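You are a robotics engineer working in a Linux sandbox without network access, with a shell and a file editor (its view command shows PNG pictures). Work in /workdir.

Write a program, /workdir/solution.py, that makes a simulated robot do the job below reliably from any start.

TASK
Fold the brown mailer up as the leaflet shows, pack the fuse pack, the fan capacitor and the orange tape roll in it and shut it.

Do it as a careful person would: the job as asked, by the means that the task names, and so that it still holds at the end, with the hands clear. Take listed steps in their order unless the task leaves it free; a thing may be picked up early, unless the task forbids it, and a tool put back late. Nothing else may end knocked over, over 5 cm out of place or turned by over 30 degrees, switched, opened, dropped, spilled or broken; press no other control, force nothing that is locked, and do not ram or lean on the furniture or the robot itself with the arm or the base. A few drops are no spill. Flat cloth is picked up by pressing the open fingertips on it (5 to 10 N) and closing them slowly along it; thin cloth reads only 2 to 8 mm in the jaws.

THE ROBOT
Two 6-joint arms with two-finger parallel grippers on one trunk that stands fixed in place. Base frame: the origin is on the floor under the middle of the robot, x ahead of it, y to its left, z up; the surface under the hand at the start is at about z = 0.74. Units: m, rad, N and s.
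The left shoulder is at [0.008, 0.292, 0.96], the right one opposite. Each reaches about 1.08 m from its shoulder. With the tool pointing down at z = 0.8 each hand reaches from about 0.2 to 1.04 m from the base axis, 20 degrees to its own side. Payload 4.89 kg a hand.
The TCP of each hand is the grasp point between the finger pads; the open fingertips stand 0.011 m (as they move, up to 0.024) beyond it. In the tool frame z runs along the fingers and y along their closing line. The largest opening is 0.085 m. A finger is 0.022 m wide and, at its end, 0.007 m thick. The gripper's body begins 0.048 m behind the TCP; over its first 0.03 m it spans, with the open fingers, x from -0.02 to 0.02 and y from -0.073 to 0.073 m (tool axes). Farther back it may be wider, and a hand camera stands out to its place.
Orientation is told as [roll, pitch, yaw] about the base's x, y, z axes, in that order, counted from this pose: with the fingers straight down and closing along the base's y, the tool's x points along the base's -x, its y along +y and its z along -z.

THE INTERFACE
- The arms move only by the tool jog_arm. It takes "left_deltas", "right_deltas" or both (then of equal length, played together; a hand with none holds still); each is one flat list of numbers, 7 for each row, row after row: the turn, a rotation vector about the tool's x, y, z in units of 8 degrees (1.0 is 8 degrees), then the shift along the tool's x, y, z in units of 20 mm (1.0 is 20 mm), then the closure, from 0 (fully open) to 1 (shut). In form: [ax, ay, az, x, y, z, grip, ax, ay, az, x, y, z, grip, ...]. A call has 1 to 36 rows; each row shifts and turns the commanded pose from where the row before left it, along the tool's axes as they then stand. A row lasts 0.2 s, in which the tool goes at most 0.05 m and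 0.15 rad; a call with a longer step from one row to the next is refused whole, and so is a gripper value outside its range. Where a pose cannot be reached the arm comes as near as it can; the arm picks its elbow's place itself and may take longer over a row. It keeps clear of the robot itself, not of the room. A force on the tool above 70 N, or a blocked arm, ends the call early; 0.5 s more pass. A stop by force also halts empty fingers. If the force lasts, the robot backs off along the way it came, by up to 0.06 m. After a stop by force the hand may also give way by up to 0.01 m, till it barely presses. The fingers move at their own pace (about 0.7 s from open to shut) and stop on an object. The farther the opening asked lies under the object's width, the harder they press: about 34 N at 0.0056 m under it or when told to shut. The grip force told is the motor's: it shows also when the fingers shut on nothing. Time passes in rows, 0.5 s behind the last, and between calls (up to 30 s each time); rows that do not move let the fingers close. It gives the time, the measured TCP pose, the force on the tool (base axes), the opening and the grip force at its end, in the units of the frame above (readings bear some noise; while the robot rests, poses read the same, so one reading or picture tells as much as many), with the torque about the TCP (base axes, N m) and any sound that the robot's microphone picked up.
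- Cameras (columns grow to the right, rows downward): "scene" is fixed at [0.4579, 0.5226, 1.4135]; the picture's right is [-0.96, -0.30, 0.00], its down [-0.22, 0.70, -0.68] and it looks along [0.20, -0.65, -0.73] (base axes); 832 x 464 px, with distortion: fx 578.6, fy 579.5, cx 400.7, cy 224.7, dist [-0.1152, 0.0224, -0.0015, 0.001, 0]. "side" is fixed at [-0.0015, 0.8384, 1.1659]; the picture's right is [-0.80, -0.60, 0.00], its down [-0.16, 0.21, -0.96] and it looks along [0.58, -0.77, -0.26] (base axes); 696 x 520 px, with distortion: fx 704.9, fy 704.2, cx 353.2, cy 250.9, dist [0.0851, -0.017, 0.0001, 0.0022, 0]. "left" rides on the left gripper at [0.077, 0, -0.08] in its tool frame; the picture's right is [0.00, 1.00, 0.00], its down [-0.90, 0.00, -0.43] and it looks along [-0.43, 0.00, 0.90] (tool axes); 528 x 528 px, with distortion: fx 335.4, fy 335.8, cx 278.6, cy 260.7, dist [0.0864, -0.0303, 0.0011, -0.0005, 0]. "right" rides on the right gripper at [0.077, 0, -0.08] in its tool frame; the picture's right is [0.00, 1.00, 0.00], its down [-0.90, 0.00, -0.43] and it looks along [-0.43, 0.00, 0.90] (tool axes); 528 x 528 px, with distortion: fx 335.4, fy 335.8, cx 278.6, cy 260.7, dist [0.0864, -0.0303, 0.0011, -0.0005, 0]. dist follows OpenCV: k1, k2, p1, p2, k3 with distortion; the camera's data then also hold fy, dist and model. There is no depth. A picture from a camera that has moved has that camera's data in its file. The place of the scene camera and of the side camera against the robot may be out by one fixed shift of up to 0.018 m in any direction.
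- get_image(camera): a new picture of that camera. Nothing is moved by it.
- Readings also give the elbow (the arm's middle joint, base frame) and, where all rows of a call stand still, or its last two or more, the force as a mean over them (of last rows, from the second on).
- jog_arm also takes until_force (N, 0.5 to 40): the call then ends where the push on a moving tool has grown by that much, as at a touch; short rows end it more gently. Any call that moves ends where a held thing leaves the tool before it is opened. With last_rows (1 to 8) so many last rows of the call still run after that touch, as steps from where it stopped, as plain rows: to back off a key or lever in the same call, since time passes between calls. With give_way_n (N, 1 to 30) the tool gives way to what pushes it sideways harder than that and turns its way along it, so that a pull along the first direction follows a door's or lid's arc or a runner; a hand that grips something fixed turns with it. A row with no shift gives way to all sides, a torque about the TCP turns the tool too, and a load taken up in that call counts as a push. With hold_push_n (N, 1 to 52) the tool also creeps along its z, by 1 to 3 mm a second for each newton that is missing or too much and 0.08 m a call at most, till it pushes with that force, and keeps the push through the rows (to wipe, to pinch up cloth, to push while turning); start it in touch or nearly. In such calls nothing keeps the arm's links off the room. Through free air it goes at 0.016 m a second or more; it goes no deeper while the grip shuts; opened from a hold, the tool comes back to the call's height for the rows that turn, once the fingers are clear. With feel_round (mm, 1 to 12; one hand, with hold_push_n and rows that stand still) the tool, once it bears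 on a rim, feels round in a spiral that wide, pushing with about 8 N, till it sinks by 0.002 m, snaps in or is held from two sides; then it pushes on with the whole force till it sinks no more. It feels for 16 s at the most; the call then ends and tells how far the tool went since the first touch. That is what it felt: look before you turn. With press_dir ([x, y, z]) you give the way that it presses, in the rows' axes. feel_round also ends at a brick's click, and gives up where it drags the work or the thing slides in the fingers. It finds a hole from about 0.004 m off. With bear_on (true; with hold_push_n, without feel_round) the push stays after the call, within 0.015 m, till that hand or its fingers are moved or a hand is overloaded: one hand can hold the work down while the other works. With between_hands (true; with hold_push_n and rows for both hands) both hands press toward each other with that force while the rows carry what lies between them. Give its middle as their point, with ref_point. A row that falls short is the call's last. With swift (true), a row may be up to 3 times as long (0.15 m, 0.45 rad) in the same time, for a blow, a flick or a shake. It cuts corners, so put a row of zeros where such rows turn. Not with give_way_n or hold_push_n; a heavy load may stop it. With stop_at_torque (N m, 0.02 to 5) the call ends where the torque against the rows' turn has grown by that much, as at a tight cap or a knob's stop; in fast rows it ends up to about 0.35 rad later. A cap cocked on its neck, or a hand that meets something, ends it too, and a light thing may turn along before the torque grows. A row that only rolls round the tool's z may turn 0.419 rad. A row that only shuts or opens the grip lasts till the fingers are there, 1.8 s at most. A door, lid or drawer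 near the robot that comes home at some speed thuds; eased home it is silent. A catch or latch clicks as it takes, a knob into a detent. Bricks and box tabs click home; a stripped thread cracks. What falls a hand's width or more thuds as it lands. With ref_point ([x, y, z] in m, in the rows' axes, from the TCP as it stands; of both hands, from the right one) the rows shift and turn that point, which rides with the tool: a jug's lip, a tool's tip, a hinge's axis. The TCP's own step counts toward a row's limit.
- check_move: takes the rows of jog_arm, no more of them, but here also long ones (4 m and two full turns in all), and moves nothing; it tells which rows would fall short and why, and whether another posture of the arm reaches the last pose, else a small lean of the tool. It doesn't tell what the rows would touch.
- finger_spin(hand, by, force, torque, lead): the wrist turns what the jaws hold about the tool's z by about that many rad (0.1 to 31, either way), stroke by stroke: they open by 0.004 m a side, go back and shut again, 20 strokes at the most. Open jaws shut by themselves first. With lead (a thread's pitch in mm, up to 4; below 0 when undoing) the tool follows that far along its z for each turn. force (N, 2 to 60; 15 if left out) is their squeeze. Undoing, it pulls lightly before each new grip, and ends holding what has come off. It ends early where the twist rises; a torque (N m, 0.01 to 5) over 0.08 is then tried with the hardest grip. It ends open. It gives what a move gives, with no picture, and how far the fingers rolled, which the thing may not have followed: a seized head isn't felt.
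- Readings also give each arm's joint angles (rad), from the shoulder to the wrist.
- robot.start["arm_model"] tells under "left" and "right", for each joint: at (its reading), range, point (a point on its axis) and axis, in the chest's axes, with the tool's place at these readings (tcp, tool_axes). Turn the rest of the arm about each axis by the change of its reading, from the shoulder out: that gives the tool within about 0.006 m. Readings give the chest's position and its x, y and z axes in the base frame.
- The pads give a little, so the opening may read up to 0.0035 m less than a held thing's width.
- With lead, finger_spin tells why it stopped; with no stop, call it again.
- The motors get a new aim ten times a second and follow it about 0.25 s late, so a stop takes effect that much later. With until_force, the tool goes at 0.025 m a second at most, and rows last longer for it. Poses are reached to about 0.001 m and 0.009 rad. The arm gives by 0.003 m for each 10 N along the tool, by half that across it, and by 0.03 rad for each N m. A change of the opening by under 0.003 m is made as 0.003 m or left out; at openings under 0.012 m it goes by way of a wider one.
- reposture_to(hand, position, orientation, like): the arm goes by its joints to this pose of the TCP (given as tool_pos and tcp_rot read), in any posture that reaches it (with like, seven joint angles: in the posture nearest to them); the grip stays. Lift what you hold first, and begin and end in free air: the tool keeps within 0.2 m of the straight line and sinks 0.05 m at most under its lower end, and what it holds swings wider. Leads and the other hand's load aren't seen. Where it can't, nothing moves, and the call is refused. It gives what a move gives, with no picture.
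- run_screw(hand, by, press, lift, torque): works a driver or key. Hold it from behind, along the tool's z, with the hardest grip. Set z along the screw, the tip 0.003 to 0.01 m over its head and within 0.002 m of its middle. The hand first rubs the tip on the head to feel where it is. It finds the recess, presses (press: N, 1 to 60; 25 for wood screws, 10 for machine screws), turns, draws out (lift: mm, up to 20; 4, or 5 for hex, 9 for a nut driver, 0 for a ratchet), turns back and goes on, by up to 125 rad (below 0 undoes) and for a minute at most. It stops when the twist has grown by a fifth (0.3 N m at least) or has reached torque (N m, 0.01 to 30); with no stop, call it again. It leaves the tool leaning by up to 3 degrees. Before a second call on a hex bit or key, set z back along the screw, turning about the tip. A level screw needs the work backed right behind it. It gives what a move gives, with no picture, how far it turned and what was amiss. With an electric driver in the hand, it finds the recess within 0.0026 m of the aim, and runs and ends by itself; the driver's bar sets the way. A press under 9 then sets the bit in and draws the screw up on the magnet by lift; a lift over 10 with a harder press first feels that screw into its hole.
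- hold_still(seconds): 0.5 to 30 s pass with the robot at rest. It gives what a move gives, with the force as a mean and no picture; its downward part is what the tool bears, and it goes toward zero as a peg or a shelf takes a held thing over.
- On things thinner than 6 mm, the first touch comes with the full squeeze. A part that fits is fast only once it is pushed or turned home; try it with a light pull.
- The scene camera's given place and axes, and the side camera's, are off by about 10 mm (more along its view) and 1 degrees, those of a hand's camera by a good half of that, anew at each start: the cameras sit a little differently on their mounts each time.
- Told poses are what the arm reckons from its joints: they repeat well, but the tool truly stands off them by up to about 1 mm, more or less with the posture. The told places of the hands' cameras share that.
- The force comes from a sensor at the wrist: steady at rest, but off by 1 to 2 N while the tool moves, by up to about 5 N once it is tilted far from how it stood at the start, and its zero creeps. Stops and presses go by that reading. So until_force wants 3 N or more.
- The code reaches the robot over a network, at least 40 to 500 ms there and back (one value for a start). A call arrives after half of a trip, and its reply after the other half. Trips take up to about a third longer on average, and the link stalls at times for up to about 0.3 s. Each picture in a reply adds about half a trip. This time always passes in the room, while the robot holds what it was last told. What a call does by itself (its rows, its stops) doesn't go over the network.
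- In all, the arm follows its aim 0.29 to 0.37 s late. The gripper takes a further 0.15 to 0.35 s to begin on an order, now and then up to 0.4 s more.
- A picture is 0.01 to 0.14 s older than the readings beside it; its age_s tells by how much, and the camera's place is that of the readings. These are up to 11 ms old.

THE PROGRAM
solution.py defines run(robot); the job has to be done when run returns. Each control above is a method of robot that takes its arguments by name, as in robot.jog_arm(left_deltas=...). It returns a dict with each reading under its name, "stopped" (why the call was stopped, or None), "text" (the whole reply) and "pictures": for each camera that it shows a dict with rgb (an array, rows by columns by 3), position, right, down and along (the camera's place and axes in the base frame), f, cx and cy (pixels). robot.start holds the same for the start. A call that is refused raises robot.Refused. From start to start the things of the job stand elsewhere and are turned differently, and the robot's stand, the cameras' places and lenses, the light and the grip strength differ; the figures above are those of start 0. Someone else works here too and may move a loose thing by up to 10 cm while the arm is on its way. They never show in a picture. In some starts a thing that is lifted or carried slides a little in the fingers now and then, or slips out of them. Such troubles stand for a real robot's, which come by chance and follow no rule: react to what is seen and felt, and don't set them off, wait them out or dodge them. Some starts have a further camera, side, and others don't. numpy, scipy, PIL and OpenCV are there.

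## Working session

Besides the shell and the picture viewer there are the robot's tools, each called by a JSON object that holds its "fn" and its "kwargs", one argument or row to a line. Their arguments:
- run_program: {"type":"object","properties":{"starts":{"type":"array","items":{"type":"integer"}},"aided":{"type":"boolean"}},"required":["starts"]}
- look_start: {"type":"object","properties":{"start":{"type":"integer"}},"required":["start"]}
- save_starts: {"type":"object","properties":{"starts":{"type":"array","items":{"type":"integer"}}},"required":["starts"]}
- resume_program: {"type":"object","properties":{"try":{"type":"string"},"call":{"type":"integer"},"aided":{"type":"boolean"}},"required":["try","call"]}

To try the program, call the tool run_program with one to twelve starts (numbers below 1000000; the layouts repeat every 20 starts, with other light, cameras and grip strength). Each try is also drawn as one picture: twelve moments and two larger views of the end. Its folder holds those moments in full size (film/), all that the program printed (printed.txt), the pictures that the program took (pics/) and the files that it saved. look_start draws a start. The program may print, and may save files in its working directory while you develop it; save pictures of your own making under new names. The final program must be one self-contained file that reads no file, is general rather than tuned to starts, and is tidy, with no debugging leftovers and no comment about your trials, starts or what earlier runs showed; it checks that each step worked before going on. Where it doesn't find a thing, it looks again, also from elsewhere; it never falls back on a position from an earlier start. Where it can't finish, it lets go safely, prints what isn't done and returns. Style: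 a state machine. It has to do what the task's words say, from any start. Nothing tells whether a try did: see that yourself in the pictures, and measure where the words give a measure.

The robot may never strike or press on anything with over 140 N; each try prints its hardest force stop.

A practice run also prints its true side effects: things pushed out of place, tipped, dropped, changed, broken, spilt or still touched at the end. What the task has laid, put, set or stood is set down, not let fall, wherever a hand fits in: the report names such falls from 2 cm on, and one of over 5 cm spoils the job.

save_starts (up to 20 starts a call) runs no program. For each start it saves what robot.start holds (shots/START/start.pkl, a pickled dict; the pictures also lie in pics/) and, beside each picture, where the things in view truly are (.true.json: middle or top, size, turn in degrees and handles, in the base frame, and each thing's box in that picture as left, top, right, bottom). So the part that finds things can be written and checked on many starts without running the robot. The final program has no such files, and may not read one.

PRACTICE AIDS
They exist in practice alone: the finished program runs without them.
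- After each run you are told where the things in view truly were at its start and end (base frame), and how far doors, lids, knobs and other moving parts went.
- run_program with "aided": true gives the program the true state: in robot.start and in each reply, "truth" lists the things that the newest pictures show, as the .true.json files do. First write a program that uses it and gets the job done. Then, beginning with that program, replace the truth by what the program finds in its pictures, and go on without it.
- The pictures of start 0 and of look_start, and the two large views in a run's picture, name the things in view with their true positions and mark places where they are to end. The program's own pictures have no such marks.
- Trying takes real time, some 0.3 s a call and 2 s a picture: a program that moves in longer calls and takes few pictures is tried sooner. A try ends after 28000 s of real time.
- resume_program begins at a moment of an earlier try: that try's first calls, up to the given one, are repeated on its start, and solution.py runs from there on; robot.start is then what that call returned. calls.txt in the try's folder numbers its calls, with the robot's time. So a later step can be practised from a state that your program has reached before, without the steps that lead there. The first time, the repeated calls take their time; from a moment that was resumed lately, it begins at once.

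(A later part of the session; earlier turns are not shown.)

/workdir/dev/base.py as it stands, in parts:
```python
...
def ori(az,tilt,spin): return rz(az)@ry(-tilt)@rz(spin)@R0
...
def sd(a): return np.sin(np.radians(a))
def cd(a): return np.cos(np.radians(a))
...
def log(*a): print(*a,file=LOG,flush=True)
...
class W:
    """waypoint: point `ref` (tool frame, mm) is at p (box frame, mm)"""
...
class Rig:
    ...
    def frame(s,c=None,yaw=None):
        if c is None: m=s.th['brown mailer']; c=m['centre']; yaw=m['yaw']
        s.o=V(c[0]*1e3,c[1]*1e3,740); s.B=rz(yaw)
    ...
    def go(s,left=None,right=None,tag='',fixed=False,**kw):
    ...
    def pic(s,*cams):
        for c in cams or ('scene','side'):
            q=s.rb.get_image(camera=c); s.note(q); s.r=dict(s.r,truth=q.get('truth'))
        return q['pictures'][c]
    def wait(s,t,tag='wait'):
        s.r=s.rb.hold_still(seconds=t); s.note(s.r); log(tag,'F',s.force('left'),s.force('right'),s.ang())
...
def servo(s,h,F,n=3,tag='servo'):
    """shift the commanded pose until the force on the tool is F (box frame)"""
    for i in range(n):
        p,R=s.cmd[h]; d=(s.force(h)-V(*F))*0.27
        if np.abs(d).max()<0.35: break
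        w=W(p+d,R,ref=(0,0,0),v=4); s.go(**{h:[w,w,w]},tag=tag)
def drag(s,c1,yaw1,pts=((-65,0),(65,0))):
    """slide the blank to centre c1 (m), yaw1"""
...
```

```bash
cd /workdir; ls; ls dev; cat dev/base.py; cat dev/b.sh dev/l.sh; cat dev/e6.py
```

```text
all_scene.png
dev
pics
runs
shots
solution.py
start0
tab.py
tab2.py
v.png
v2.png
b.sh
base.py
e1.py
e2.py
e3.py
e4.py
e5.py
e6.py
l.sh
r1.py
r2.py
r3.py
vis.py
import numpy as np, cv2, pickle, time
from scipy.spatial.transform import Rotation as Rot
np.set_printoptions(precision=1,suppress=True,linewidth=200)
R0=np.diag([-1.,1.,-1.])
def rpy2R(r): return Rot.from_euler('xyz',r).as_matrix()@R0
def rx(d): return Rot.from_euler('x',d,degrees=True).as_matrix()
def ry(d): return Rot.from_euler('y',d,degrees=True).as_matrix()
def rz(d): return Rot.from_euler('z',d,degrees=True).as_matrix()
def ori(az,tilt,spin): return rz(az)@ry(-tilt)@rz(spin)@R0
def V(*a): return np.array(a,float)
def sd(a): return np.sin(np.radians(a))
def cd(a): return np.cos(np.radians(a))
LOG=open('log.txt','w')
def log(*a): print(*a,file=LOG,flush=True)
SH={'front wall':'F','back wall':'B','lid':'L','tuck flap':'T'}
for s in ('left','right'):
    for k,v in {'front ear':'fe','back ear':'be','outer wall':'o','wall top':'t','inner wall':'i','lid wing':'w'}.items(): SH[s+' '+k]=s[0]+v
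def tipz(w): return 11+13*np.sqrt(max(0,1-(w/85)**2))
def split(R):
    z=-R[:,2]; ax=V(-z[1],z[0],0); n=np.linalg.norm(ax); sw=ax/n*np.arctan2(n,z[2]) if n>1e-9 else ax*0
    M=Rot.from_rotvec(-sw).as_matrix()@R@R0
    return V(sw[0],sw[1],np.arctan2(M[1,0],M[0,0]))
def join(u): return Rot.from_rotvec([u[0],u[1],0]).as_matrix()@rz(np.degrees(u[2]))@R0
class W:
    """waypoint: point `ref` (tool frame, mm) is at p (box frame, mm)"""
    def __init__(s,p,R,g=None,ref=(0,0,24),v=25,w=7): s.p=V(*p);s.R=R;s.g=g;s.ref=V(*ref);s.v=v;s.w=w
class Rig:
    def __init__(s,robot):
        s.rb=robot; s.r=robot.start; s.n=0; s.th={}; s.cmd={}
        s.g={h:float(np.clip(1-s.r[h+'_width']/0.085,0,1)) for h in ('left','right')}
        for h in s.g:
            if s.g[h]<.02: s.g[h]=0.
            if s.r[h+'_grasp_force']>10: s.g[h]=1.
        s.note(s.r)
    def note(s,r):
        for t in r.get('truth',[]) or []: s.th[t['name']]=t
    def frame(s,c=None,yaw=None):
        if c is None: m=s.th['brown mailer']; c=m['centre']; yaw=m['yaw']
        s.o=V(c[0]*1e3,c[1]*1e3,740); s.B=rz(yaw)
    def pose(s,h):
        return s.B.T@(V(*s.r[h+'_tool_pos'])*1e3-s.o), s.B.T@rpy2R(s.r[h+'_tcp_rot'])
    def force(s,h): return s.B.T@V(*s.r[h+'_ft_force'])
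    def tip(s,h,ref=(0,0,24)):
        p,R=s.pose(h); return p+R@V(*ref)
    def rows(s,h,ws,ns=None):
        p,R=s.cmd.get(h) or s.pose(h); out=[]; g=s.g[h]; cnt=[]
        for k,w in enumerate(ws):
            q=p+R@w.ref; u0=split(s.B@R); u1=split(s.B@w.R); a=np.degrees(np.linalg.norm(u1-u0))
            n=max(1,int(np.ceil(max(np.linalg.norm(w.p-q)/w.v,a/w.w)-1e-3)))
            if ns: n=ns[k]
            cnt.append(n); Ra=R; g0=g; g=g if w.g is None else w.g
            for i in range(1,n+1):
                Rn=s.B.T@join(u0+(u1-u0)*i/n); rv=Rot.from_matrix(R.T@Rn).as_rotvec(); pn=q+(w.p-q)*i/n-Rn@w.ref
                out.append(list(rv/np.radians(8))+list(R.T@(pn-p)/20)+[g]); p,R=pn,Rn
        return out,cnt,(p,R,g)
    def go(s,left=None,right=None,tag='',fixed=False,**kw):
        P={h:(w if isinstance(w,list) else [w]) for h,w in (('left',left),('right',right)) if w is not None}
        res={h:s.rows(h,w) for h,w in P.items()}
        if len(P)==2 and len(P['left'])==len(P['right']):
            ns=list(np.maximum(res['left'][1],res['right'][1])); res={h:s.rows(h,w,ns) for h,w in P.items()}
        N=max(len(x[0]) for x in res.values())
        rows={h:x[0]+[[0]*6+[x[2][2]]]*(N-len(x[0])) for h,x in res.items()}
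        for i in range(0,N,36):
            s.r=s.rb.jog_arm(**{h+'_deltas':[float(v) for r in x[i:i+36] for v in r] for h,x in rows.items()},**kw); s.note(s.r)
            if s.r['stopped']: break
        for h,x in res.items():
            s.g[h]=x[2][2]; s.cmd[h]=None if s.r['stopped'] or 'hold_push_n' in kw or 'give_way_n' in kw else x[2][:2]
        for h,x in res.items():
            if s.cmd[h] is not None and np.linalg.norm(s.force(h))<2.5 and not kw and not fixed:
                (p,R),(pm,Rm)=s.cmd[h],s.pose(h); d=np.abs(np.array(x[0])[:,3:6]).sum()*20
                k=0.8 if d>60 else 0.4 if d>15 else 0.2 if d>1 else 0
                s.cmd[h]=p+k*(pm-p),R@Rot.from_rotvec(0.3*k*Rot.from_matrix(R.T@Rm).as_rotvec()).as_matrix()
        extra=[l for l in s.r['text'].split('\n') if not l.startswith(('time_s','left_','right_','chest','left joints','right joints'))]
        if any('out of reach' in e for e in extra): log(s.r['text']); raise RuntimeError('reach '+tag+str(extra))
        if tag or extra: log(f"{tag}",*[f"{h[0]}: {s.tip(h,P[h][-1].ref)} e{s.tip(h,P[h][-1].ref)-P[h][-1].p}" for h in P],'F',s.force('left'),s.force('right'),s.ang(),(' '.join(extra).replace('the force on the tool changed by as much as was asked; the commanded pose now lies on the row','TOUCH').split("'s line")[0][:170]))
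        return s.r
    def ang(s):
        now={t['name']:t for t in s.r.get('truth',[]) or []}
        o=' '.join(f"{v}{now['brown mailer '+k]['now']:.0f}" for k,v in SH.items() if 'brown mailer '+k in now and abs(now['brown mailer '+k]['now'])>=1)
        if 'brown mailer' in now:
            m=now['brown mailer']; o+=f" |{(s.B.T@(V(*m['centre'])*1e3-s.o)).round().astype(int)} {m['yaw']:.0f} t{m['tilt']}"
        return o
    def pic(s,*cams):
        for c in cams or ('scene','side'):
            q=s.rb.get_image(camera=c); s.note(q); s.r=dict(s.r,truth=q.get('truth'))
        return q['pictures'][c]
    def wait(s,t,tag='wait'):
        s.r=s.rb.hold_still(seconds=t); s.note(s.r); log(tag,'F',s.force('left'),s.force('right'),s.ang())
    def press(s,h,f,n=3,**kw):
        s.r=s.rb.jog_arm(**{h+'_deltas':([0]*6+[s.g[h]])*n},hold_push_n=f,bear_on=True,**kw); s.note(s.r)
        s.cmd[h]=None
        log('press',h,s.tip(h),s.force(h),s.r['stopped'])
def pd(R,d): return [float(x) for x in R.T@V(*d)]
def servo(s,h,F,n=3,tag='servo'):
    """shift the commanded pose until the force on the tool is F (box frame)"""
    for i in range(n):
        p,R=s.cmd[h]; d=(s.force(h)-V(*F))*0.27
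        if np.abs(d).max()<0.35: break
        w=W(p+d,R,ref=(0,0,0),v=4); s.go(**{h:[w,w,w]},tag=tag)
def drag(s,c1,yaw1,pts=((-65,0),(65,0))):
    """slide the blank to centre c1 (m), yaw1"""
    A=ori(0,22,-90); Bq=ori(180,22,90)
    (a,b)=pts
    s.go(left=W((*a,120),A,1),right=W((*b,120),Bq,1))
    s.go(left=W((*a,10),A,1),right=W((*b,10),Bq,1))
    s.go(left=W((*a,0),A,1,v=3),right=W((*b,0),Bq,1,v=3),tag='dragdown')
    y0=np.degrees(np.arctan2(s.B[1,0],s.B[0,0])); d=s.B.T@(V(c1[0]*1e3,c1[1]*1e3,740)-s.o)
    n=int(max(np.linalg.norm(d)/8,abs(yaw1-y0)/3))+1; L=[];Rr=[]
    for i in range(1,n+1):
        M=rz((yaw1-y0)*i/n); L.append(W(M@V(*a,0)+d*i/n,M@A));Rr.append(W(M@V(*b,0)+d*i/n,M@Bq))
    s.go(left=L,right=Rr,tag='dragged')
    s.go(left=W(L[-1].p+V(0,0,60),L[-1].R),right=W(Rr[-1].p+V(0,0,60),Rr[-1].R))
    s.cmd={}; s.pic(); s.frame()
#!/bin/bash
cd /workdir/dev; cat base.py "$@" > ../solution.py
#!/bin/bash
d=$(ls -d /workdir/runs/* | tail -1); echo $d; cut -c1-${2:-260} $d/log.txt | tail -${1:-70}; tail -3 $d/printed.txt | cut -c1-300
def run(robot):
    s=Rig(robot); s.frame([0.622,-0.077],-67)
    drag(s,(0.548,0.0),-90)
    D=ori(180,35,90); X=-45; ref=(0,7,24); T=ori(90,45,-90); H=-54
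    s.go(left=W((X,-160,60),T,1,ref),right=W((70,20,10),D,1))
    s.go(right=W((70,20,3),D,1));servo(s,'right',(0,0,25),2,'')
    s.go(left=[W((X,-150,-12),T,1,ref),W((X,-120,-12),T,1,ref),W((X,-120,5),T,1,ref)],tag='under')
    def arc2(a): return W((X,H-62*cd(a)+1.5*-sd(a),1.5+62*sd(a)-1.5*cd(a)),ori(90,np.interp(a,[0,30,90,150],[60,65,30,20]),-90),1,ref)
    a0=0
    for A,back in ((20,-10),(30,-10),(40,0),(60,10),(90,30),(110,50),(130,60),(150,80)):
        s.go(left=[arc2(a) for a in range(a0+10,A+1,10)]+[arc2(A)]*3,tag=f'{A}')
        a0=back
        s.go(left=[arc2(a) for a in range(A-10,a0-1,-10)]+[arc2(a0)]*3,tag='back'); s.wait(3)
    s.wait(20); s.pic()
```

View /workdir/start0/pics/000_scene.png

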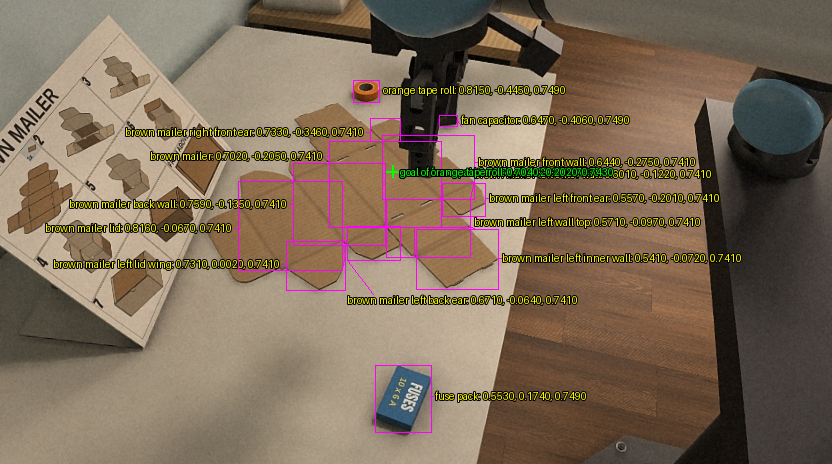

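```bash
cd /workdir; dev/l.sh 40 400; cat runs/016_start2/calls.txt | cut -c1-300 | head -30; ls runs/016_start2 runs/016_start2/*
```

```text
/workdir/runs/016_start2
dragdown l: [-65.1   0.4   4. ] e[-0.1  0.4  4. ] r: [65.2 -0.2  3.7] e[ 0.2 -0.2  3.7] F [-0.7 -0.3  9.1] [-2.3 -0.  11.6]  |[0 0 1] -67 t0 
dragged l: [-109.9   -2.8    4.9] e[49.8  9.8  4.9] r: [ 18.6 -26.    4.7] e[58.5 37.4  4.7] F [2.8 0.7 7.5] [-4.1 -1.6 13.9]  |[-41 -15   1] -75 t0 
under l: [ -47.8 -135.1   -5.9] e[ -2.8 -15.1 -10.9] F [ -1.4 -38.2 -22.7] [-1.8  0.8 21.8]  |[0 1 1] -75 t0 
time_s: 36.2
left_tool_pos: [0.4278, -0.0412, 0.7449]
left_tcp_rot: [0.93, 0.026, -1.332]
left_ft_force: [-46.3, -6.6, -27.9]
left_torque: [0.18, 1.24, -0.22]
left_width: 0.0013
left_grasp_force: 22.8
left_joint angles: [0.981, 0.89, 0.0, 1.986, 3.286, 2.429, -0.555]
left_elbow: [0.238, 0.1419, 1.228]
left hand out of reach, approached as far as the arm can: row 3 (row 3: the arm would meet the robot's body; short by 0.001 m and 0.087 rad)
right_tool_pos: [0.6342, -0.1228, 0.764]
right_tcp_rot: [-0.616, 0.007, -2.882]
right_ft_force: [0.8, 2.3, 21.8]
right_torque: [-0.4, 0.31, 0.27]
right_width: 0.0
right_grasp_force: 19.7
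right_joint angles: [0.045, 0.705, 0.0, 1.772, 2.332, 0.97, 2.88]
right_elbow: [0.3348, -0.4013, 1.284]
left joints allow a turn about the tool's z of: [2.443, -3.491]
chest position: [-0.0009, -0.0003, 0.96]
chest axes: [[1.0, 0.0, 0.0011], [0.0, 1.0, 0.0001], [-0.0011, -0.0001, 1.0]]
    if any('out of reach' in e for e in extra): log(s.r['text']); raise RuntimeError('reach '+tag+str(extra))
                                                                  ^^^^^^^^^^^^^^^^^^^^^^^^^^^^^^^^^^^^^^^^^^^
RuntimeError: reach 20["left hand out of reach, approached as far as the arm can: row 3 (row 3: the arm would meet the robot's body; short by 0.001 m and 0.087 rad)"]
1 5.5 s jog_arm
2 7.5 s jog_arm
3 9.2 s jog_arm
4 11.8 s jog_arm
5 18.5 s jog_arm
6 20.1 s jog_arm
7 20.4 s get_image
8 20.8 s get_image
9 27.7 s jog_arm
10 28.9 s jog_arm
11 30.9 s jog_arm
12 32.4 s jog_arm
13 34.6 s jog_arm
14 36.2 s jog_arm
runs/016_start2/calls.txt
runs/016_start2/film.png
runs/016_start2/log.txt
runs/016_start2/printed.txt
runs/016_start2/solution.py

runs/016_start2:
calls.txt
film
film.png
log.txt
pics
printed.txt
solution.py

runs/016_start2/film:
00_0s.png
01_5s.png
02_5s.png
03_12s.png
04_19s.png
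05_19s.png
06_20s.png
07_20s.png
08_28s.png
09_35s.png
10_35s.png
11_36s.png

runs/016_start2/pics:
000_left.json
000_left.png
000_right.json
000_right.png
000_scene.json
000_scene.png
000_side.json
000_side.png
010_scene.json
010_scene.png
011_side.json
011_side.png
```

```bash
cd /workdir; python3 - <<'E'
import re
s=open('dev/base.py').read()
s=s.replace("        if any('out of reach'","        if s.r['stopped'] and not extra: extra=['STOP '+str(s.r['stopped'])]\n        if any('out of reach'")
open('dev/base.py','w').write(s)
E
cat > dev/e7.py <<'E'
def run(robot):
    s=Rig(robot); s.frame([0.622,-0.077],-67)
    drag(s,(0.548,0.0),-90)
E
sed -i "s/    s.go(left=L,right=Rr,tag='dragged')/    s.go(left=L,right=Rr,tag='dragged'); log(s.r['text'])/" dev/base.py; dev/b.sh e7.py; cat tab.py | head -30
```

```text
import json,glob,numpy as np,pickle
for i in range(20):
    th={}
    for f in glob.glob(f'shots/{i}/pics/*.true.json'):
        for t in json.load(open(f))['things']: th[t['name']]=t
    s=pickle.load(open(f'shots/{i}/start.pkl','rb'))
    print(i,list(s['pictures']), s['left_tool_pos'],s['right_tool_pos'], s['chest position'],s['left_tcp_rot'],s['right_tcp_rot'])
    for n in ['brown mailer','brown mailer inside','fuse pack','fan capacitor','orange tape roll']:
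        t=th.get(n)
        if t: print('    ',n,t.get('centre',t.get('top')),t['size'],t['yaw'])
    print('    ',[k for k in th if not k.startswith('brown') and k not in ['fuse pack','fan capacitor','orange tape roll']])
```

{"fn": "run_program", "kwargs": {
  "starts": [2],
  "aided": true
}}

```text
start 2: the program ran to its end; ended at 21 s after 8 calls; force stops 0; side effects: none; picture: runs/017_start2/film.png
truly, at the start (base frame, m): brown mailer middle [0.622, -0.077, 0.741], turned -67.0 degrees; fuse pack middle [0.741, 0.404, 0.749], turned -167.0 degrees; brown mailer inside top [0.626, -0.075, 0.743], turned -67.0 degrees; fan capacitor middle [0.609, -0.319, 0.749], turned 147.0 degrees; orange tape roll middle [0.833, -0.352, 0.749], turned -52.0 degrees; brown mailer left inner wall middle [0.541, 0.116, 0.741], turned to 0.0 degrees (shut 90.0, open 0.0); brown mailer left wall top middle [0.556, 0.08, 0.741], turned to 0.0 degrees (shut 90.0, open 0.0); brown mailer left outer wall middle [0.572, 0.043, 0.741], turned to -0.0 degrees (shut 90.0, open 0.0); brown mailer left back ear middle [0.66, 0.063, 0.741], turned to 0.0 degrees (shut 90.0, open 0.0); brown mailer left front ear middle [0.496, -0.006, 0.741], turned to -0.0 degrees (shut 90.0, open 0.0); brown mailer left lid wing middle [0.745, 0.093, 0.741], turned to 0.0 degrees (shut 90.0, open 0.0); brown mailer back wall middle [0.706, -0.041, 0.741], turned to -0.0 degrees (shut 90.0, open 0.0); brown mailer front wall middle [0.539, -0.112, 0.741], turned to 0.0 degrees (shut 90.0, open 0.0); brown mailer right front ear middle [0.585, -0.216, 0.741], turned to -0.0 degrees (shut 90.0, open 0.0); brown mailer right inner wall middle [0.704, -0.269, 0.741], turned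 to 0.0 degrees (shut 90.0, open 0.0); brown mailer right wall top middle [0.689, -0.233, 0.741], turned to 0.0 degrees (shut 90.0, open 0.0)
truly, at the end (base frame, m): brown mailer middle [0.593, -0.046, 0.742], turned -75.0 degrees; fuse pack middle [0.741, 0.404, 0.749], turned -167.0 degrees; brown mailer inside top [0.596, -0.045, 0.743], turned -75.0 degrees; fan capacitor middle [0.609, -0.319, 0.749], turned 147.0 degrees; orange tape roll middle [0.833, -0.352, 0.749], turned -52.0 degrees; brown mailer left outer wall middle [0.559, 0.079, 0.742], turned to 0.0 degrees (shut 90.0, open 0.0); brown mailer right outer wall middle [0.626, -0.172, 0.742], turned to -0.0 degrees (shut 90.0, open 0.0); brown mailer left wall top middle [0.548, 0.118, 0.742], turned to 0.0 degrees (shut 90.0, open 0.0); brown mailer right wall top middle [0.637, -0.21, 0.742], turned to -0.0 degrees (shut 90.0, open 0.0); brown mailer left front ear middle [0.477, 0.041, 0.742], turned to 0.0 degrees (shut 90.0, open 0.0); brown mailer right back ear middle [0.708, -0.133, 0.742], turned to 0.0 degrees (shut 90.0, open 0.0); brown mailer left inner wall middle [0.538, 0.156, 0.742], turned to 0.0 degrees (shut 90.0, open 0.0); brown mailer right front ear middle [0.536, -0.179, 0.742], turned to 0.0 degrees (shut 90.0, open 0.0); brown mailer left back ear middle [0.649, 0.087, 0.742], turned to 0.0 degrees (shut 90.0, open 0.0); brown mailer right inner wall middle [0.647, -0.248, 0.742], turned to 0.0 degrees (shut 90.0, open 0.0); brown mailer back wall middle [0.68, -0.022, 0.742], turned to 0.0 degrees (shut 90.0, open 0.0)
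truly, parts that move: brown mailer left inner wall turns from 90 (shut) to 0 (open) degrees: 0 at the start, 0 to 0 on the way, 0 at the end; brown mailer left wall top turns from 90 (shut) to 0 (open) degrees: 0 at the start, 0 to 0 on the way, 0 at the end; brown mailer left outer wall turns from 90 (shut) to 0 (open) degrees: -0 at the start, -0 to -0 on the way, 0 at the end; brown mailer left back ear turns from 90 (shut) to 0 (open) degrees: 0 at the start, 0 to 0 on the way, 0 at the end; brown mailer left front ear turns from 90 (shut) to 0 (open) degrees: -0 at the start, -0 to -0 on the way, 0 at the end; brown mailer left lid wing turns from 90 (shut) to 0 (open) degrees: 0 at the start, 0 to 0 on the way, 0 at the end; brown mailer back wall turns from 90 (shut) to 0 (open) degrees: -0 at the start, -0 to -0 on the way, 0 at the end; brown mailer front wall turns from 90 (shut) to 0 (open) degrees: 0 at the start, 0 to 0.1 on the way, 0.1 at the end
```

```bash
cd /workdir; dev/l.sh 40 400
```

```text
/workdir/runs/017_start2
dragdown l: [-65.1   0.2   3.9] e[-0.1  0.2  3.9] r: [64.8 -0.2  4.1] e[-0.2 -0.2  4.1] F [-1.3  1.8  7.9] [-2.   0.3  8.3]  |[0 0 1] -67 t0 
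dragged l: [-109.9   -2.5    5. ] e[49.7 10.2  5. ] r: [ 18.1 -26.1   4.8] e[58.  37.4  4.8] F [3.1 1.6 7.5] [-5.9 -1.7 13.7]  |[-41 -15   1] -75 t0 
time_s: 18.4
left_tool_pos: [0.5746, 0.0321, 0.7672]
left_tcp_rot: [-0.375, 0.115, 0.524]
left_ft_force: [2.7, -2.2, 7.5]
left_torque: [-0.18, -0.2, -0.08]
left_width: 0.0
left_grasp_force: 16.1
left_joint angles: [0.309, 0.639, 0.0, 1.939, 2.789, 1.239, 0.89]
left_elbow: [0.299, 0.3361, 1.3011]
right_tool_pos: [0.6073, -0.1127, 0.767]
right_tcp_rot: [0.373, -0.119, 0.541]
right_ft_force: [-3.9, 4.8, 13.7]
right_torque: [-0.29, 0.33, 0.03]
right_width: 0.0
right_grasp_force: 20.0
right_joint angles: [0.143, 0.635, 0.0, 1.836, 2.429, 1.182, -0.429]
right_elbow: [0.309, -0.3769, 1.3023]
left joints allow a turn about the tool's z of: [3.84, -2.094]
right joints allow a turn about the tool's z of: [3.491, -2.618]
chest position: [-0.0005, 0.0, 0.9601]
chest axes: [[1.0, 0.0, 0.0004], [0.0, 1.0, 0.0], [-0.0004, 0.0, 1.0]]
```

```bash
cd /workdir; python3 - <<'E'
s=open('dev/base.py').read()
s=s.replace("; log(s.r['text'])\n    s.go(left=W(L[-1]","\n    s.go(left=W(L[-1]")
s=s.replace("            if s.r['stopped']: break\n","            if s.r['stopped'] or 'out of reach' in s.r['text']: break\n")
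s=s.replace("A=ori(0,22,-90); Bq=ori(180,22,90)","A=ori(0,22,90); Bq=ori(180,22,-90)")
open('dev/base.py','w').write(s)
E
cat > dev/e7.py <<'E'
def run(robot):
    s=Rig(robot); s.frame([0.622,-0.077],-67)
    drag(s,(0.548,0.0),-90)
    D=ori(180,35,-90); X=-45; ref=(0,7,24); T=ori(90,45,-90); H=-54
    s.go(left=W((X,-160,60),T,1,ref),right=W((70,20,10),D,1))
    s.go(right=W((70,20,3),D,1));servo(s,'right',(0,0,25),2,'')
    s.go(left=[W((X,-145,-10),T,1,ref),W((X,-112,-10),T,1,ref),W((X,-112,5),T,1,ref)],tag='under')
    def arc2(a): return W((X,H-55*cd(a)+1.5*-sd(a),1.5+55*sd(a)-1.5*cd(a)),ori(90,np.interp(a,[0,30,60,90,150],[45,50,45,30,20]),-90),1,ref)
    a0=0
    for A,back in ((20,10),(40,10),(60,10),(90,20),(110,40),(130,50),(150,60)):
        s.go(left=[arc2(a) for a in range(a0+10,A+1,10)]+[arc2(A)]*3,tag=f'{A}')
        a0=back
        s.go(left=[arc2(a) for a in range(A-10,a0-1,-10)]+[arc2(a0)]*3,tag='back'); s.wait(3)
    s.wait(20); s.pic()
E
dev/b.sh e7.py
```

```text
(no output)
```

{"fn": "run_program", "kwargs": {
  "starts": [2],
  "aided": true
}}

```text
start 2: the program ran to its end; ended at 112 s after 36 calls; force stops 0; side effects: pk box is still touched; picture: runs/018_start2/film.png
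truly, at the start (base frame, m): brown mailer middle [0.622, -0.077, 0.741], turned -67.0 degrees; fuse pack middle [0.741, 0.404, 0.749], turned -167.0 degrees; brown mailer inside top [0.626, -0.075, 0.743], turned -67.0 degrees; fan capacitor middle [0.609, -0.319, 0.749], turned 147.0 degrees; orange tape roll middle [0.833, -0.352, 0.749], turned -52.0 degrees; brown mailer left inner wall middle [0.541, 0.116, 0.741], turned to 0.0 degrees (shut 90.0, open 0.0); brown mailer left wall top middle [0.556, 0.08, 0.741], turned to 0.0 degrees (shut 90.0, open 0.0); brown mailer left outer wall middle [0.572, 0.043, 0.741], turned to -0.0 degrees (shut 90.0, open 0.0); brown mailer left back ear middle [0.66, 0.063, 0.741], turned to 0.0 degrees (shut 90.0, open 0.0); brown mailer left front ear middle [0.496, -0.006, 0.741], turned to -0.0 degrees (shut 90.0, open 0.0); brown mailer left lid wing middle [0.745, 0.093, 0.741], turned to 0.0 degrees (shut 90.0, open 0.0); brown mailer back wall middle [0.706, -0.041, 0.741], turned to -0.0 degrees (shut 90.0, open 0.0); brown mailer front wall middle [0.539, -0.112, 0.741], turned to 0.0 degrees (shut 90.0, open 0.0); brown mailer right front ear middle [0.585, -0.216, 0.741], turned to -0.0 degrees (shut 90.0, open 0.0); brown mailer right inner wall middle [0.704, -0.269, 0.741], turned to 0.0 degrees (shut 90.0, open 0.0); brown mailer right wall top middle [0.689, -0.233, 0.741], turned to 0.0 degrees (shut 90.0, open 0.0)
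truly, at the end (base frame, m): brown mailer middle [0.569, -0.005, 0.741], turned -90.0 degrees; fuse pack middle [0.741, 0.404, 0.749], turned -167.0 degrees; brown mailer inside top [0.573, -0.005, 0.743], turned -90.0 degrees; fan capacitor middle [0.609, -0.319, 0.749], turned 147.0 degrees; orange tape roll middle [0.833, -0.352, 0.749], turned -52.0 degrees; brown mailer right outer wall middle [0.569, -0.135, 0.742], turned to 0.0 degrees (shut 90.0, open 0.0); brown mailer front wall middle [0.503, -0.005, 0.776], turned to 70.7 degrees (shut 90.0, open 0.0); brown mailer right back ear middle [0.658, -0.12, 0.742], turned to 0.1 degrees (shut 90.0, open 0.0); brown mailer right wall top middle [0.568, -0.175, 0.742], turned to -0.0 degrees (shut 90.0, open 0.0); brown mailer right front ear middle [0.503, -0.119, 0.774], turned to -1.0 degrees (shut 90.0, open 0.0); brown mailer left front ear middle [0.504, 0.109, 0.774], turned to -1.0 degrees (shut 90.0, open 0.0); brown mailer back wall middle [0.66, -0.006, 0.741], turned to 0.0 degrees (shut 90.0, open 0.0); brown mailer right inner wall middle [0.568, -0.214, 0.742], turned to 0.0 degrees (shut 90.0, open 0.0); brown mailer right lid wing middle [0.747, -0.115, 0.742], turned to 0.1 degrees (shut 90.0, open 0.0); brown mailer left outer wall middle [0.57, 0.125, 0.742], turned to -0.0 degrees (shut 90.0, open 0.0); brown mailer lid middle [0.749, -0.006, 0.741], turned to -0.0 degrees (shut 90.0, open 0.0)
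truly, parts that move: brown mailer left inner wall turns from 90 (shut) to 0 (open) degrees: 0 at the start, 0 to 0 on the way, -0 at the end; brown mailer left wall top turns from 90 (shut) to 0 (open) degrees: 0 at the start, 0 to 0 on the way, -0 at the end; brown mailer left outer wall turns from 90 (shut) to 0 (open) degrees: -0 at the start, -0 to -0 on the way, -0 at the end; brown mailer left back ear turns from 90 (shut) to 0 (open) degrees: 0 at the start, 0 to 0 on the way, 0 at the end; brown mailer left front ear turns from 90 (shut) to 0 (open) degrees: -0 at the start, -1 to -0 on the way, -1 at the end; brown mailer left lid wing turns from 90 (shut) to 0 (open) degrees: 0 at the start, 0 to 0 on the way, 0 at the end; brown mailer back wall turns from 90 (shut) to 0 (open) degrees: -0 at the start, -0 to -0 on the way, 0 at the end; brown mailer front wall turns from 90 (shut) to 0 (open) degrees: 0 at the start, 0 to 134.8 on the way, 70.7 at the end
```

```bash
cd /workdir; dev/l.sh 40 200
```

```text
/workdir/runs/018_start2
dragdown l: [-65.   -0.1   3.9] e[-0.  -0.1  3.9] r: [64.7 -0.5  3.7] e[-0.3 -0.5  3.7] F [-1.4 -1.   9.2] [-1.9 -3.7 11.6]  |[0 0 1] -67 t0 
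dragged l: [-158.6  -12.     4.4] e[1.  0.6 4.4] r: [-38.2 -61.    4.2] e[1.7 2.4 4.2] F [2.2 0.3 5.9] [2.3 2.7 9.6]  |[-88 -32   1] -84 t0 
under l: [ -46.3 -113.8    3.6] e[-1.3 -1.8 -1.4] F [-1.8 -5.3 -2.5] [ 0.3  4.9 21. ] F11 |[1 7 1] -87 t0 
20 l: [ -46.  -107.7   17.9] e[-1.  -1.5 -1. ] F [-2.  -3.6 -3. ] [-0.1  6.2 20.8] F22 |[0 8 2] -88 t0 
back l: [ -45.6 -109.8    9.3] e[-0.6 -1.3 -0.3] F [-0.9 -4.  -0.6] [-0.5  6.5 20.6] F16 |[0 8 1] -88 t0 
wait F [-1.1 -3.7 -0.5] [-0.8  6.2 20.8] F16 |[0 8 1] -88 t0
40 l: [-45.7 -97.6  35.4] e[-0.7 -0.5 -0.3] F [-0.4 -1.  -2.5] [-1.3  6.4 20.8] F37 |[0 9 2] -88 t0 
back l: [ -45.  -108.5    9.7] e[-0.  -0.1  0.2] F [0.8 0.8 0. ] [-1.6  6.3 20.8] F16 |[0 9 1] -88 t0 
wait F [ 1.2  0.6 -0.1] [-1.7  6.3 20.6] F16 |[0 9 1] -88 t0
60 l: [-45.8 -83.5  48.6] e[-0.8 -0.7  0.2] F [ 1.5 -1.2 -2.1] [-2.5  6.5 20.9] F52 |[-1 10  1] -89 t0 
back l: [ -45.1 -108.3    9.4] e[-0.1  0.1 -0.2] F [1.1 1.2 0.3] [-2.6  6.5 20.9] F24 |[-1 10  1] -89 t0 
wait F [1.3 1.3 0.1] [-2.7  6.4 21.2] F24 |[-1 10  1] -89 t0
90 l: [-44.5 -56.4  56.4] e[ 0.5 -0.9 -0.1] F [ 2.3 -2.2 -1.3] [-3.2  6.7 20.9] F76 |[-2 11  1] -90 t0 
back l: [ -44.8 -106.8   18.9] e[ 0.2 -0.6  0. ] F [1.  2.1 0.7] [-3.5  6.3 20.8] F37 |[-2 11  1] -90 t0 
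wait F [1.3 2.3 0.1] [-3.3  6.2 20.8] F37 |[-2 11  1] -90 t0
110 l: [-45.6 -37.1  54.1] e[-0.6 -0.5  0.4] F [ 1.8 -1.9  1.3] [-3.5  6.3 20.8] F93 |[-2 11  1] -90 t0 
back l: [-45.3 -97.2  35.6] e[-0.3 -0.2 -0.1] F [ 1.4  1.5 -0.1] [-3.5  6.4 20.9] F47 |[-2 11  1] -90 t0 
wait F [ 1.   1.6 -0.1] [-3.7  5.7 21.1] F47 |[-2 11  1] -90 t0
130 l: [-45.  -20.3  45. ] e[ 0.  -0.5  0.4] F [ 1.7 -2.5  2.7] [-3.4  6.2 20.9] F112 |[-2 11  1] -90 t0 
back l: [-45.3 -90.4  42.3] e[-0.3  0.1 -0.4] F [ 1.3  1.9 -0.1] [-3.2  5.6 20.8] F58 |[-2 11  1] -90 t0 
wait F [1.5 2.  0.1] [-3.2  5.6 21.3] F58 |[-2 11  1] -90 t0
150 l: [-44.4  -7.2  32.4] e[ 0.6 -0.1  2.1] F [ 1.8 -2.   6.5] [-3.1  6.1 20.7] F135 |[-2 11  1] -90 t0 
back l: [-44.9 -82.6  48.1] e[ 0.1  0.2 -0.2] F [0.6 1.3 0.7] [-3.8  5.4 21. ] F71 lfe-1 rfe-1 |[-2 11  1] -90 t0 
wait F [0.7 1.4 1.1] [-3.4  5.4 21.2] F71 lfe-1 rfe-1 |[-2 11  1] -90 t0
wait F [0.8 1.2 1. ] [-3.3  4.6 21.4] F71 lfe-1 rfe-1 |[-2 11  1] -90 t0
```

```bash
cd /workdir; python3 - <<'E'
import pickle,numpy as np
np.set_printoptions(precision=3,suppress=True,linewidth=200)
s=pickle.load(open('shots/0/start.pkl','rb'))
print([k for k in s])
for h in ('left','right'):
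    m=s['arm_model'][h]
    print(h,{k:(v if k!='joints' else '') for k,v in m.items()})
    for j in m.get('joints',[]): print(j)
for i in range(20):
    s=pickle.load(open(f'shots/{i}/start.pkl','rb'))
    print(i,s['chest position'],s['left_tool_pos'],s['right_tool_pos'],s['left_tcp_rot'],list(s['pictures']))
E
```

```text
['stopped', 'text', 'time_s', 'left_tool_pos', 'left_tcp_rot', 'left_ft_force', 'left_torque', 'left_width', 'left_grasp_force', 'left_joint angles', 'left_elbow', 'right_tool_pos', 'right_tcp_rot', 'right_ft_force', 'right_torque', 'right_width', 'right_grasp_force', 'right_joint angles', 'right_elbow', 'chest position', 'chest axes', 'pictures', 'arm_model']
left {'at': [0.38275, 0.23702, 0.0, 1.47149, 1.70746, 1.57184, 0.38223], 'range': [[-2.96706, 2.96706], [-1.65806, 1.95477], [0.0, 0.0], [0.03491, 2.86234], [-1.15192, 4.76475], [-2.96706, 2.96706], [-3.05433, 3.05433]], 'point': [[0.06, 0.42, 0.0], [0.0085, 0.292, 0.0], [0.0085, 0.292, 0.0], [0.15, 0.3762, 0.4131], [0.5102, 0.2312, 0.3593], [0.4627, 0.1134, 0.3593], [0.5554, 0.0762, 0.2592]], 'axis': [[0.0, 0.0, -1.0], [0.3735, 0.9276, 0.0], [0.0, 0.0, 0.0], [0.3735, 0.9276, 0.0], [-0.3735, -0.9276, 0.0], [0.9276, -0.3735, -0.0011], [0.0006, -0.0015, 1.0]], 'slides': [False, False, False, False, False, False, False], 'tcp': [0.5554, 0.0764, 0.1171], 'tool_axes': [[-1.0, 0.0005, 0.0006], [0.0005, 1.0, 0.0015], [-0.0006, 0.0015, -1.0]]}
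right {'at': [-0.49812, -0.01763, 0.0, 1.85755, 1.84028, 1.57062, -0.49794], 'range': [[-2.96706, 2.96706], [-1.65806, 1.95477], [0.0, 0.0], [0.03491, 2.86234], [-1.15192, 4.76475], [-2.96706, 2.96706], [-3.05433, 3.05433]], 'point': [[0.06, -0.42, 0.0], [0.1259, -0.2988, 0.0], [0.1259, -0.2988, 0.0], [0.0567, -0.4103, 0.4249], [0.3887, -0.5908, 0.3207], [0.4494, -0.4793, 0.3207], [0.5373, -0.5271, 0.2208]], 'axis': [[0.0, 0.0, 1.0], [0.4778, 0.8785, 0.0], [0.0, 0.0, 0.0], [0.4778, 0.8785, 0.0], [-0.4778, -0.8785, 0.0], [-0.8785, 0.4778, -0.0004], [0.0004, -0.0001, -1.0]], 'slides': [False, False, False, False, False, False, False], 'tcp': [0.5373, -0.5271, 0.0787], 'tool_axes': [[-1.0, 0.0003, -0.0004], [0.0003, 1.0, -0.0001], [0.0004, -0.0001, -1.0]]}
0 [0.0, -0.0, 0.9601] [0.5554, 0.0766, 1.0771] [0.5376, -0.5267, 1.0386] [0.001, 0.0, 0.0] ['scene', 'right', 'left', 'side']
1 [-0.0, 0.0, 0.96] [0.5529, 0.093, 0.9781] [0.5381, -0.5142, 1.0188] [0.0, 0.0, 0.002] ['scene', 'right', 'left', 'side']
2 [-0.0001, 0.0, 0.9601] [0.5502, 0.1087, 1.0244] [0.592, -0.355, 1.0777] [-0.002, 0.0, 0.0] ['scene', 'right', 'left', 'side']
3 [-0.0, -0.0003, 0.9599] [0.6898, 0.2698, 0.9755] [0.6893, -0.3613, 1.0572] [0.0, 0.0, 0.002] ['scene', 'right', 'left', 'side']
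4 [0.0, 0.0, 0.96] [0.5499, 0.1085, 1.0806] [0.6048, -0.3871, 0.9938] [0.0, 0.0, 0.0] ['scene', 'right', 'left', 'side']
5 [-0.0001, -0.0002, 0.9601] [0.5679, 0.1884, 1.0111] [0.5862, -0.3465, 1.0442] [0.0, 0.0, 0.002] ['scene', 'right', 'left', 'side']
6 [-0.0002, -0.0001, 0.9601] [0.6228, 0.1494, 1.0627] [0.5996, -0.3601, 1.0373] [0.0, 0.0, 0.0] ['scene', 'right', 'left', 'side']
7 [0.0002, 0.0001, 0.9599] [0.6396, 0.3093, 0.9865] [0.5261, -0.192, 1.062] [0.0, 0.0, 0.0] ['scene', 'right', 'left', 'side']
8 [-0.0, -0.0, 0.96] [0.7041, 0.2513, 0.9948] [0.5868, -0.4022, 1.0823] [0.0, 0.002, 0.0] ['scene', 'right', 'left', 'side']
9 [-0.0001, -0.0, 0.96] [0.7263, 0.3399, 0.995] [0.6306, -0.2452, 1.0211] [0.0, 0.0, 0.0] ['scene', 'right', 'left', 'side']
10 [0.0001, 0.0001, 0.9599] [0.7071, 0.2941, 0.9864] [0.6353, -0.3633, 1.063] [0.0, 0.0, 0.002] ['scene', 'right', 'left', 'side']
11 [0.0001, -0.0001, 0.9599] [0.6085, 0.258, 1.0042] [0.6357, -0.1707, 1.0374] [0.0, 0.0, 0.0] ['scene', 'right', 'left', 'side']
12 [0.0001, -0.0001, 0.9599] [0.7217, 0.2598, 0.9757] [0.5786, -0.4042, 1.0797] [0.0, -0.001, 0.0] ['scene', 'right', 'left', 'side']
13 [-0.0, -0.0, 0.9599] [0.5333, 0.1714, 1.0613] [0.6673, -0.2955, 0.9746] [0.0, 0.0, 0.001] ['scene', 'right', 'left', 'side']
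14 [-0.0001, 0.0002, 0.96] [0.6834, 0.2394, 1.0143] [0.5615, -0.2662, 1.0353] [0.0, 0.0, 0.0] ['scene', 'right', 'left', 'side']
15 [-0.0001, 0.0001, 0.9602] [0.5444, 0.1329, 1.0803] [0.6417, -0.2573, 0.9895] [0.0, 0.0, 0.0] ['scene', 'right', 'left', 'side']
16 [-0.0001, 0.0002, 0.9599] [0.6212, 0.2232, 1.0561] [0.6461, -0.3605, 1.0238] [0.0, 0.0, 0.0] ['scene', 'right', 'left', 'side']
17 [-0.0001, 0.0002, 0.9599] [0.614, 0.1548, 1.0481] [0.53, -0.2889, 1.0724] [-0.002, 0.0, -0.002] ['scene', 'right', 'left', 'side']
18 [0.0001, -0.0001, 0.96] [0.5949, 0.1329, 1.0658] [0.571, -0.3537, 1.0587] [0.0, -0.002, 0.0] ['scene', 'right', 'left', 'side']
19 [-0.0, 0.0, 0.9598] [0.5459, 0.1238, 1.0558] [0.5203, -0.3045, 1.0698] [0.0, 0.0, -0.002] ['scene', 'right', 'left', 'side']
```

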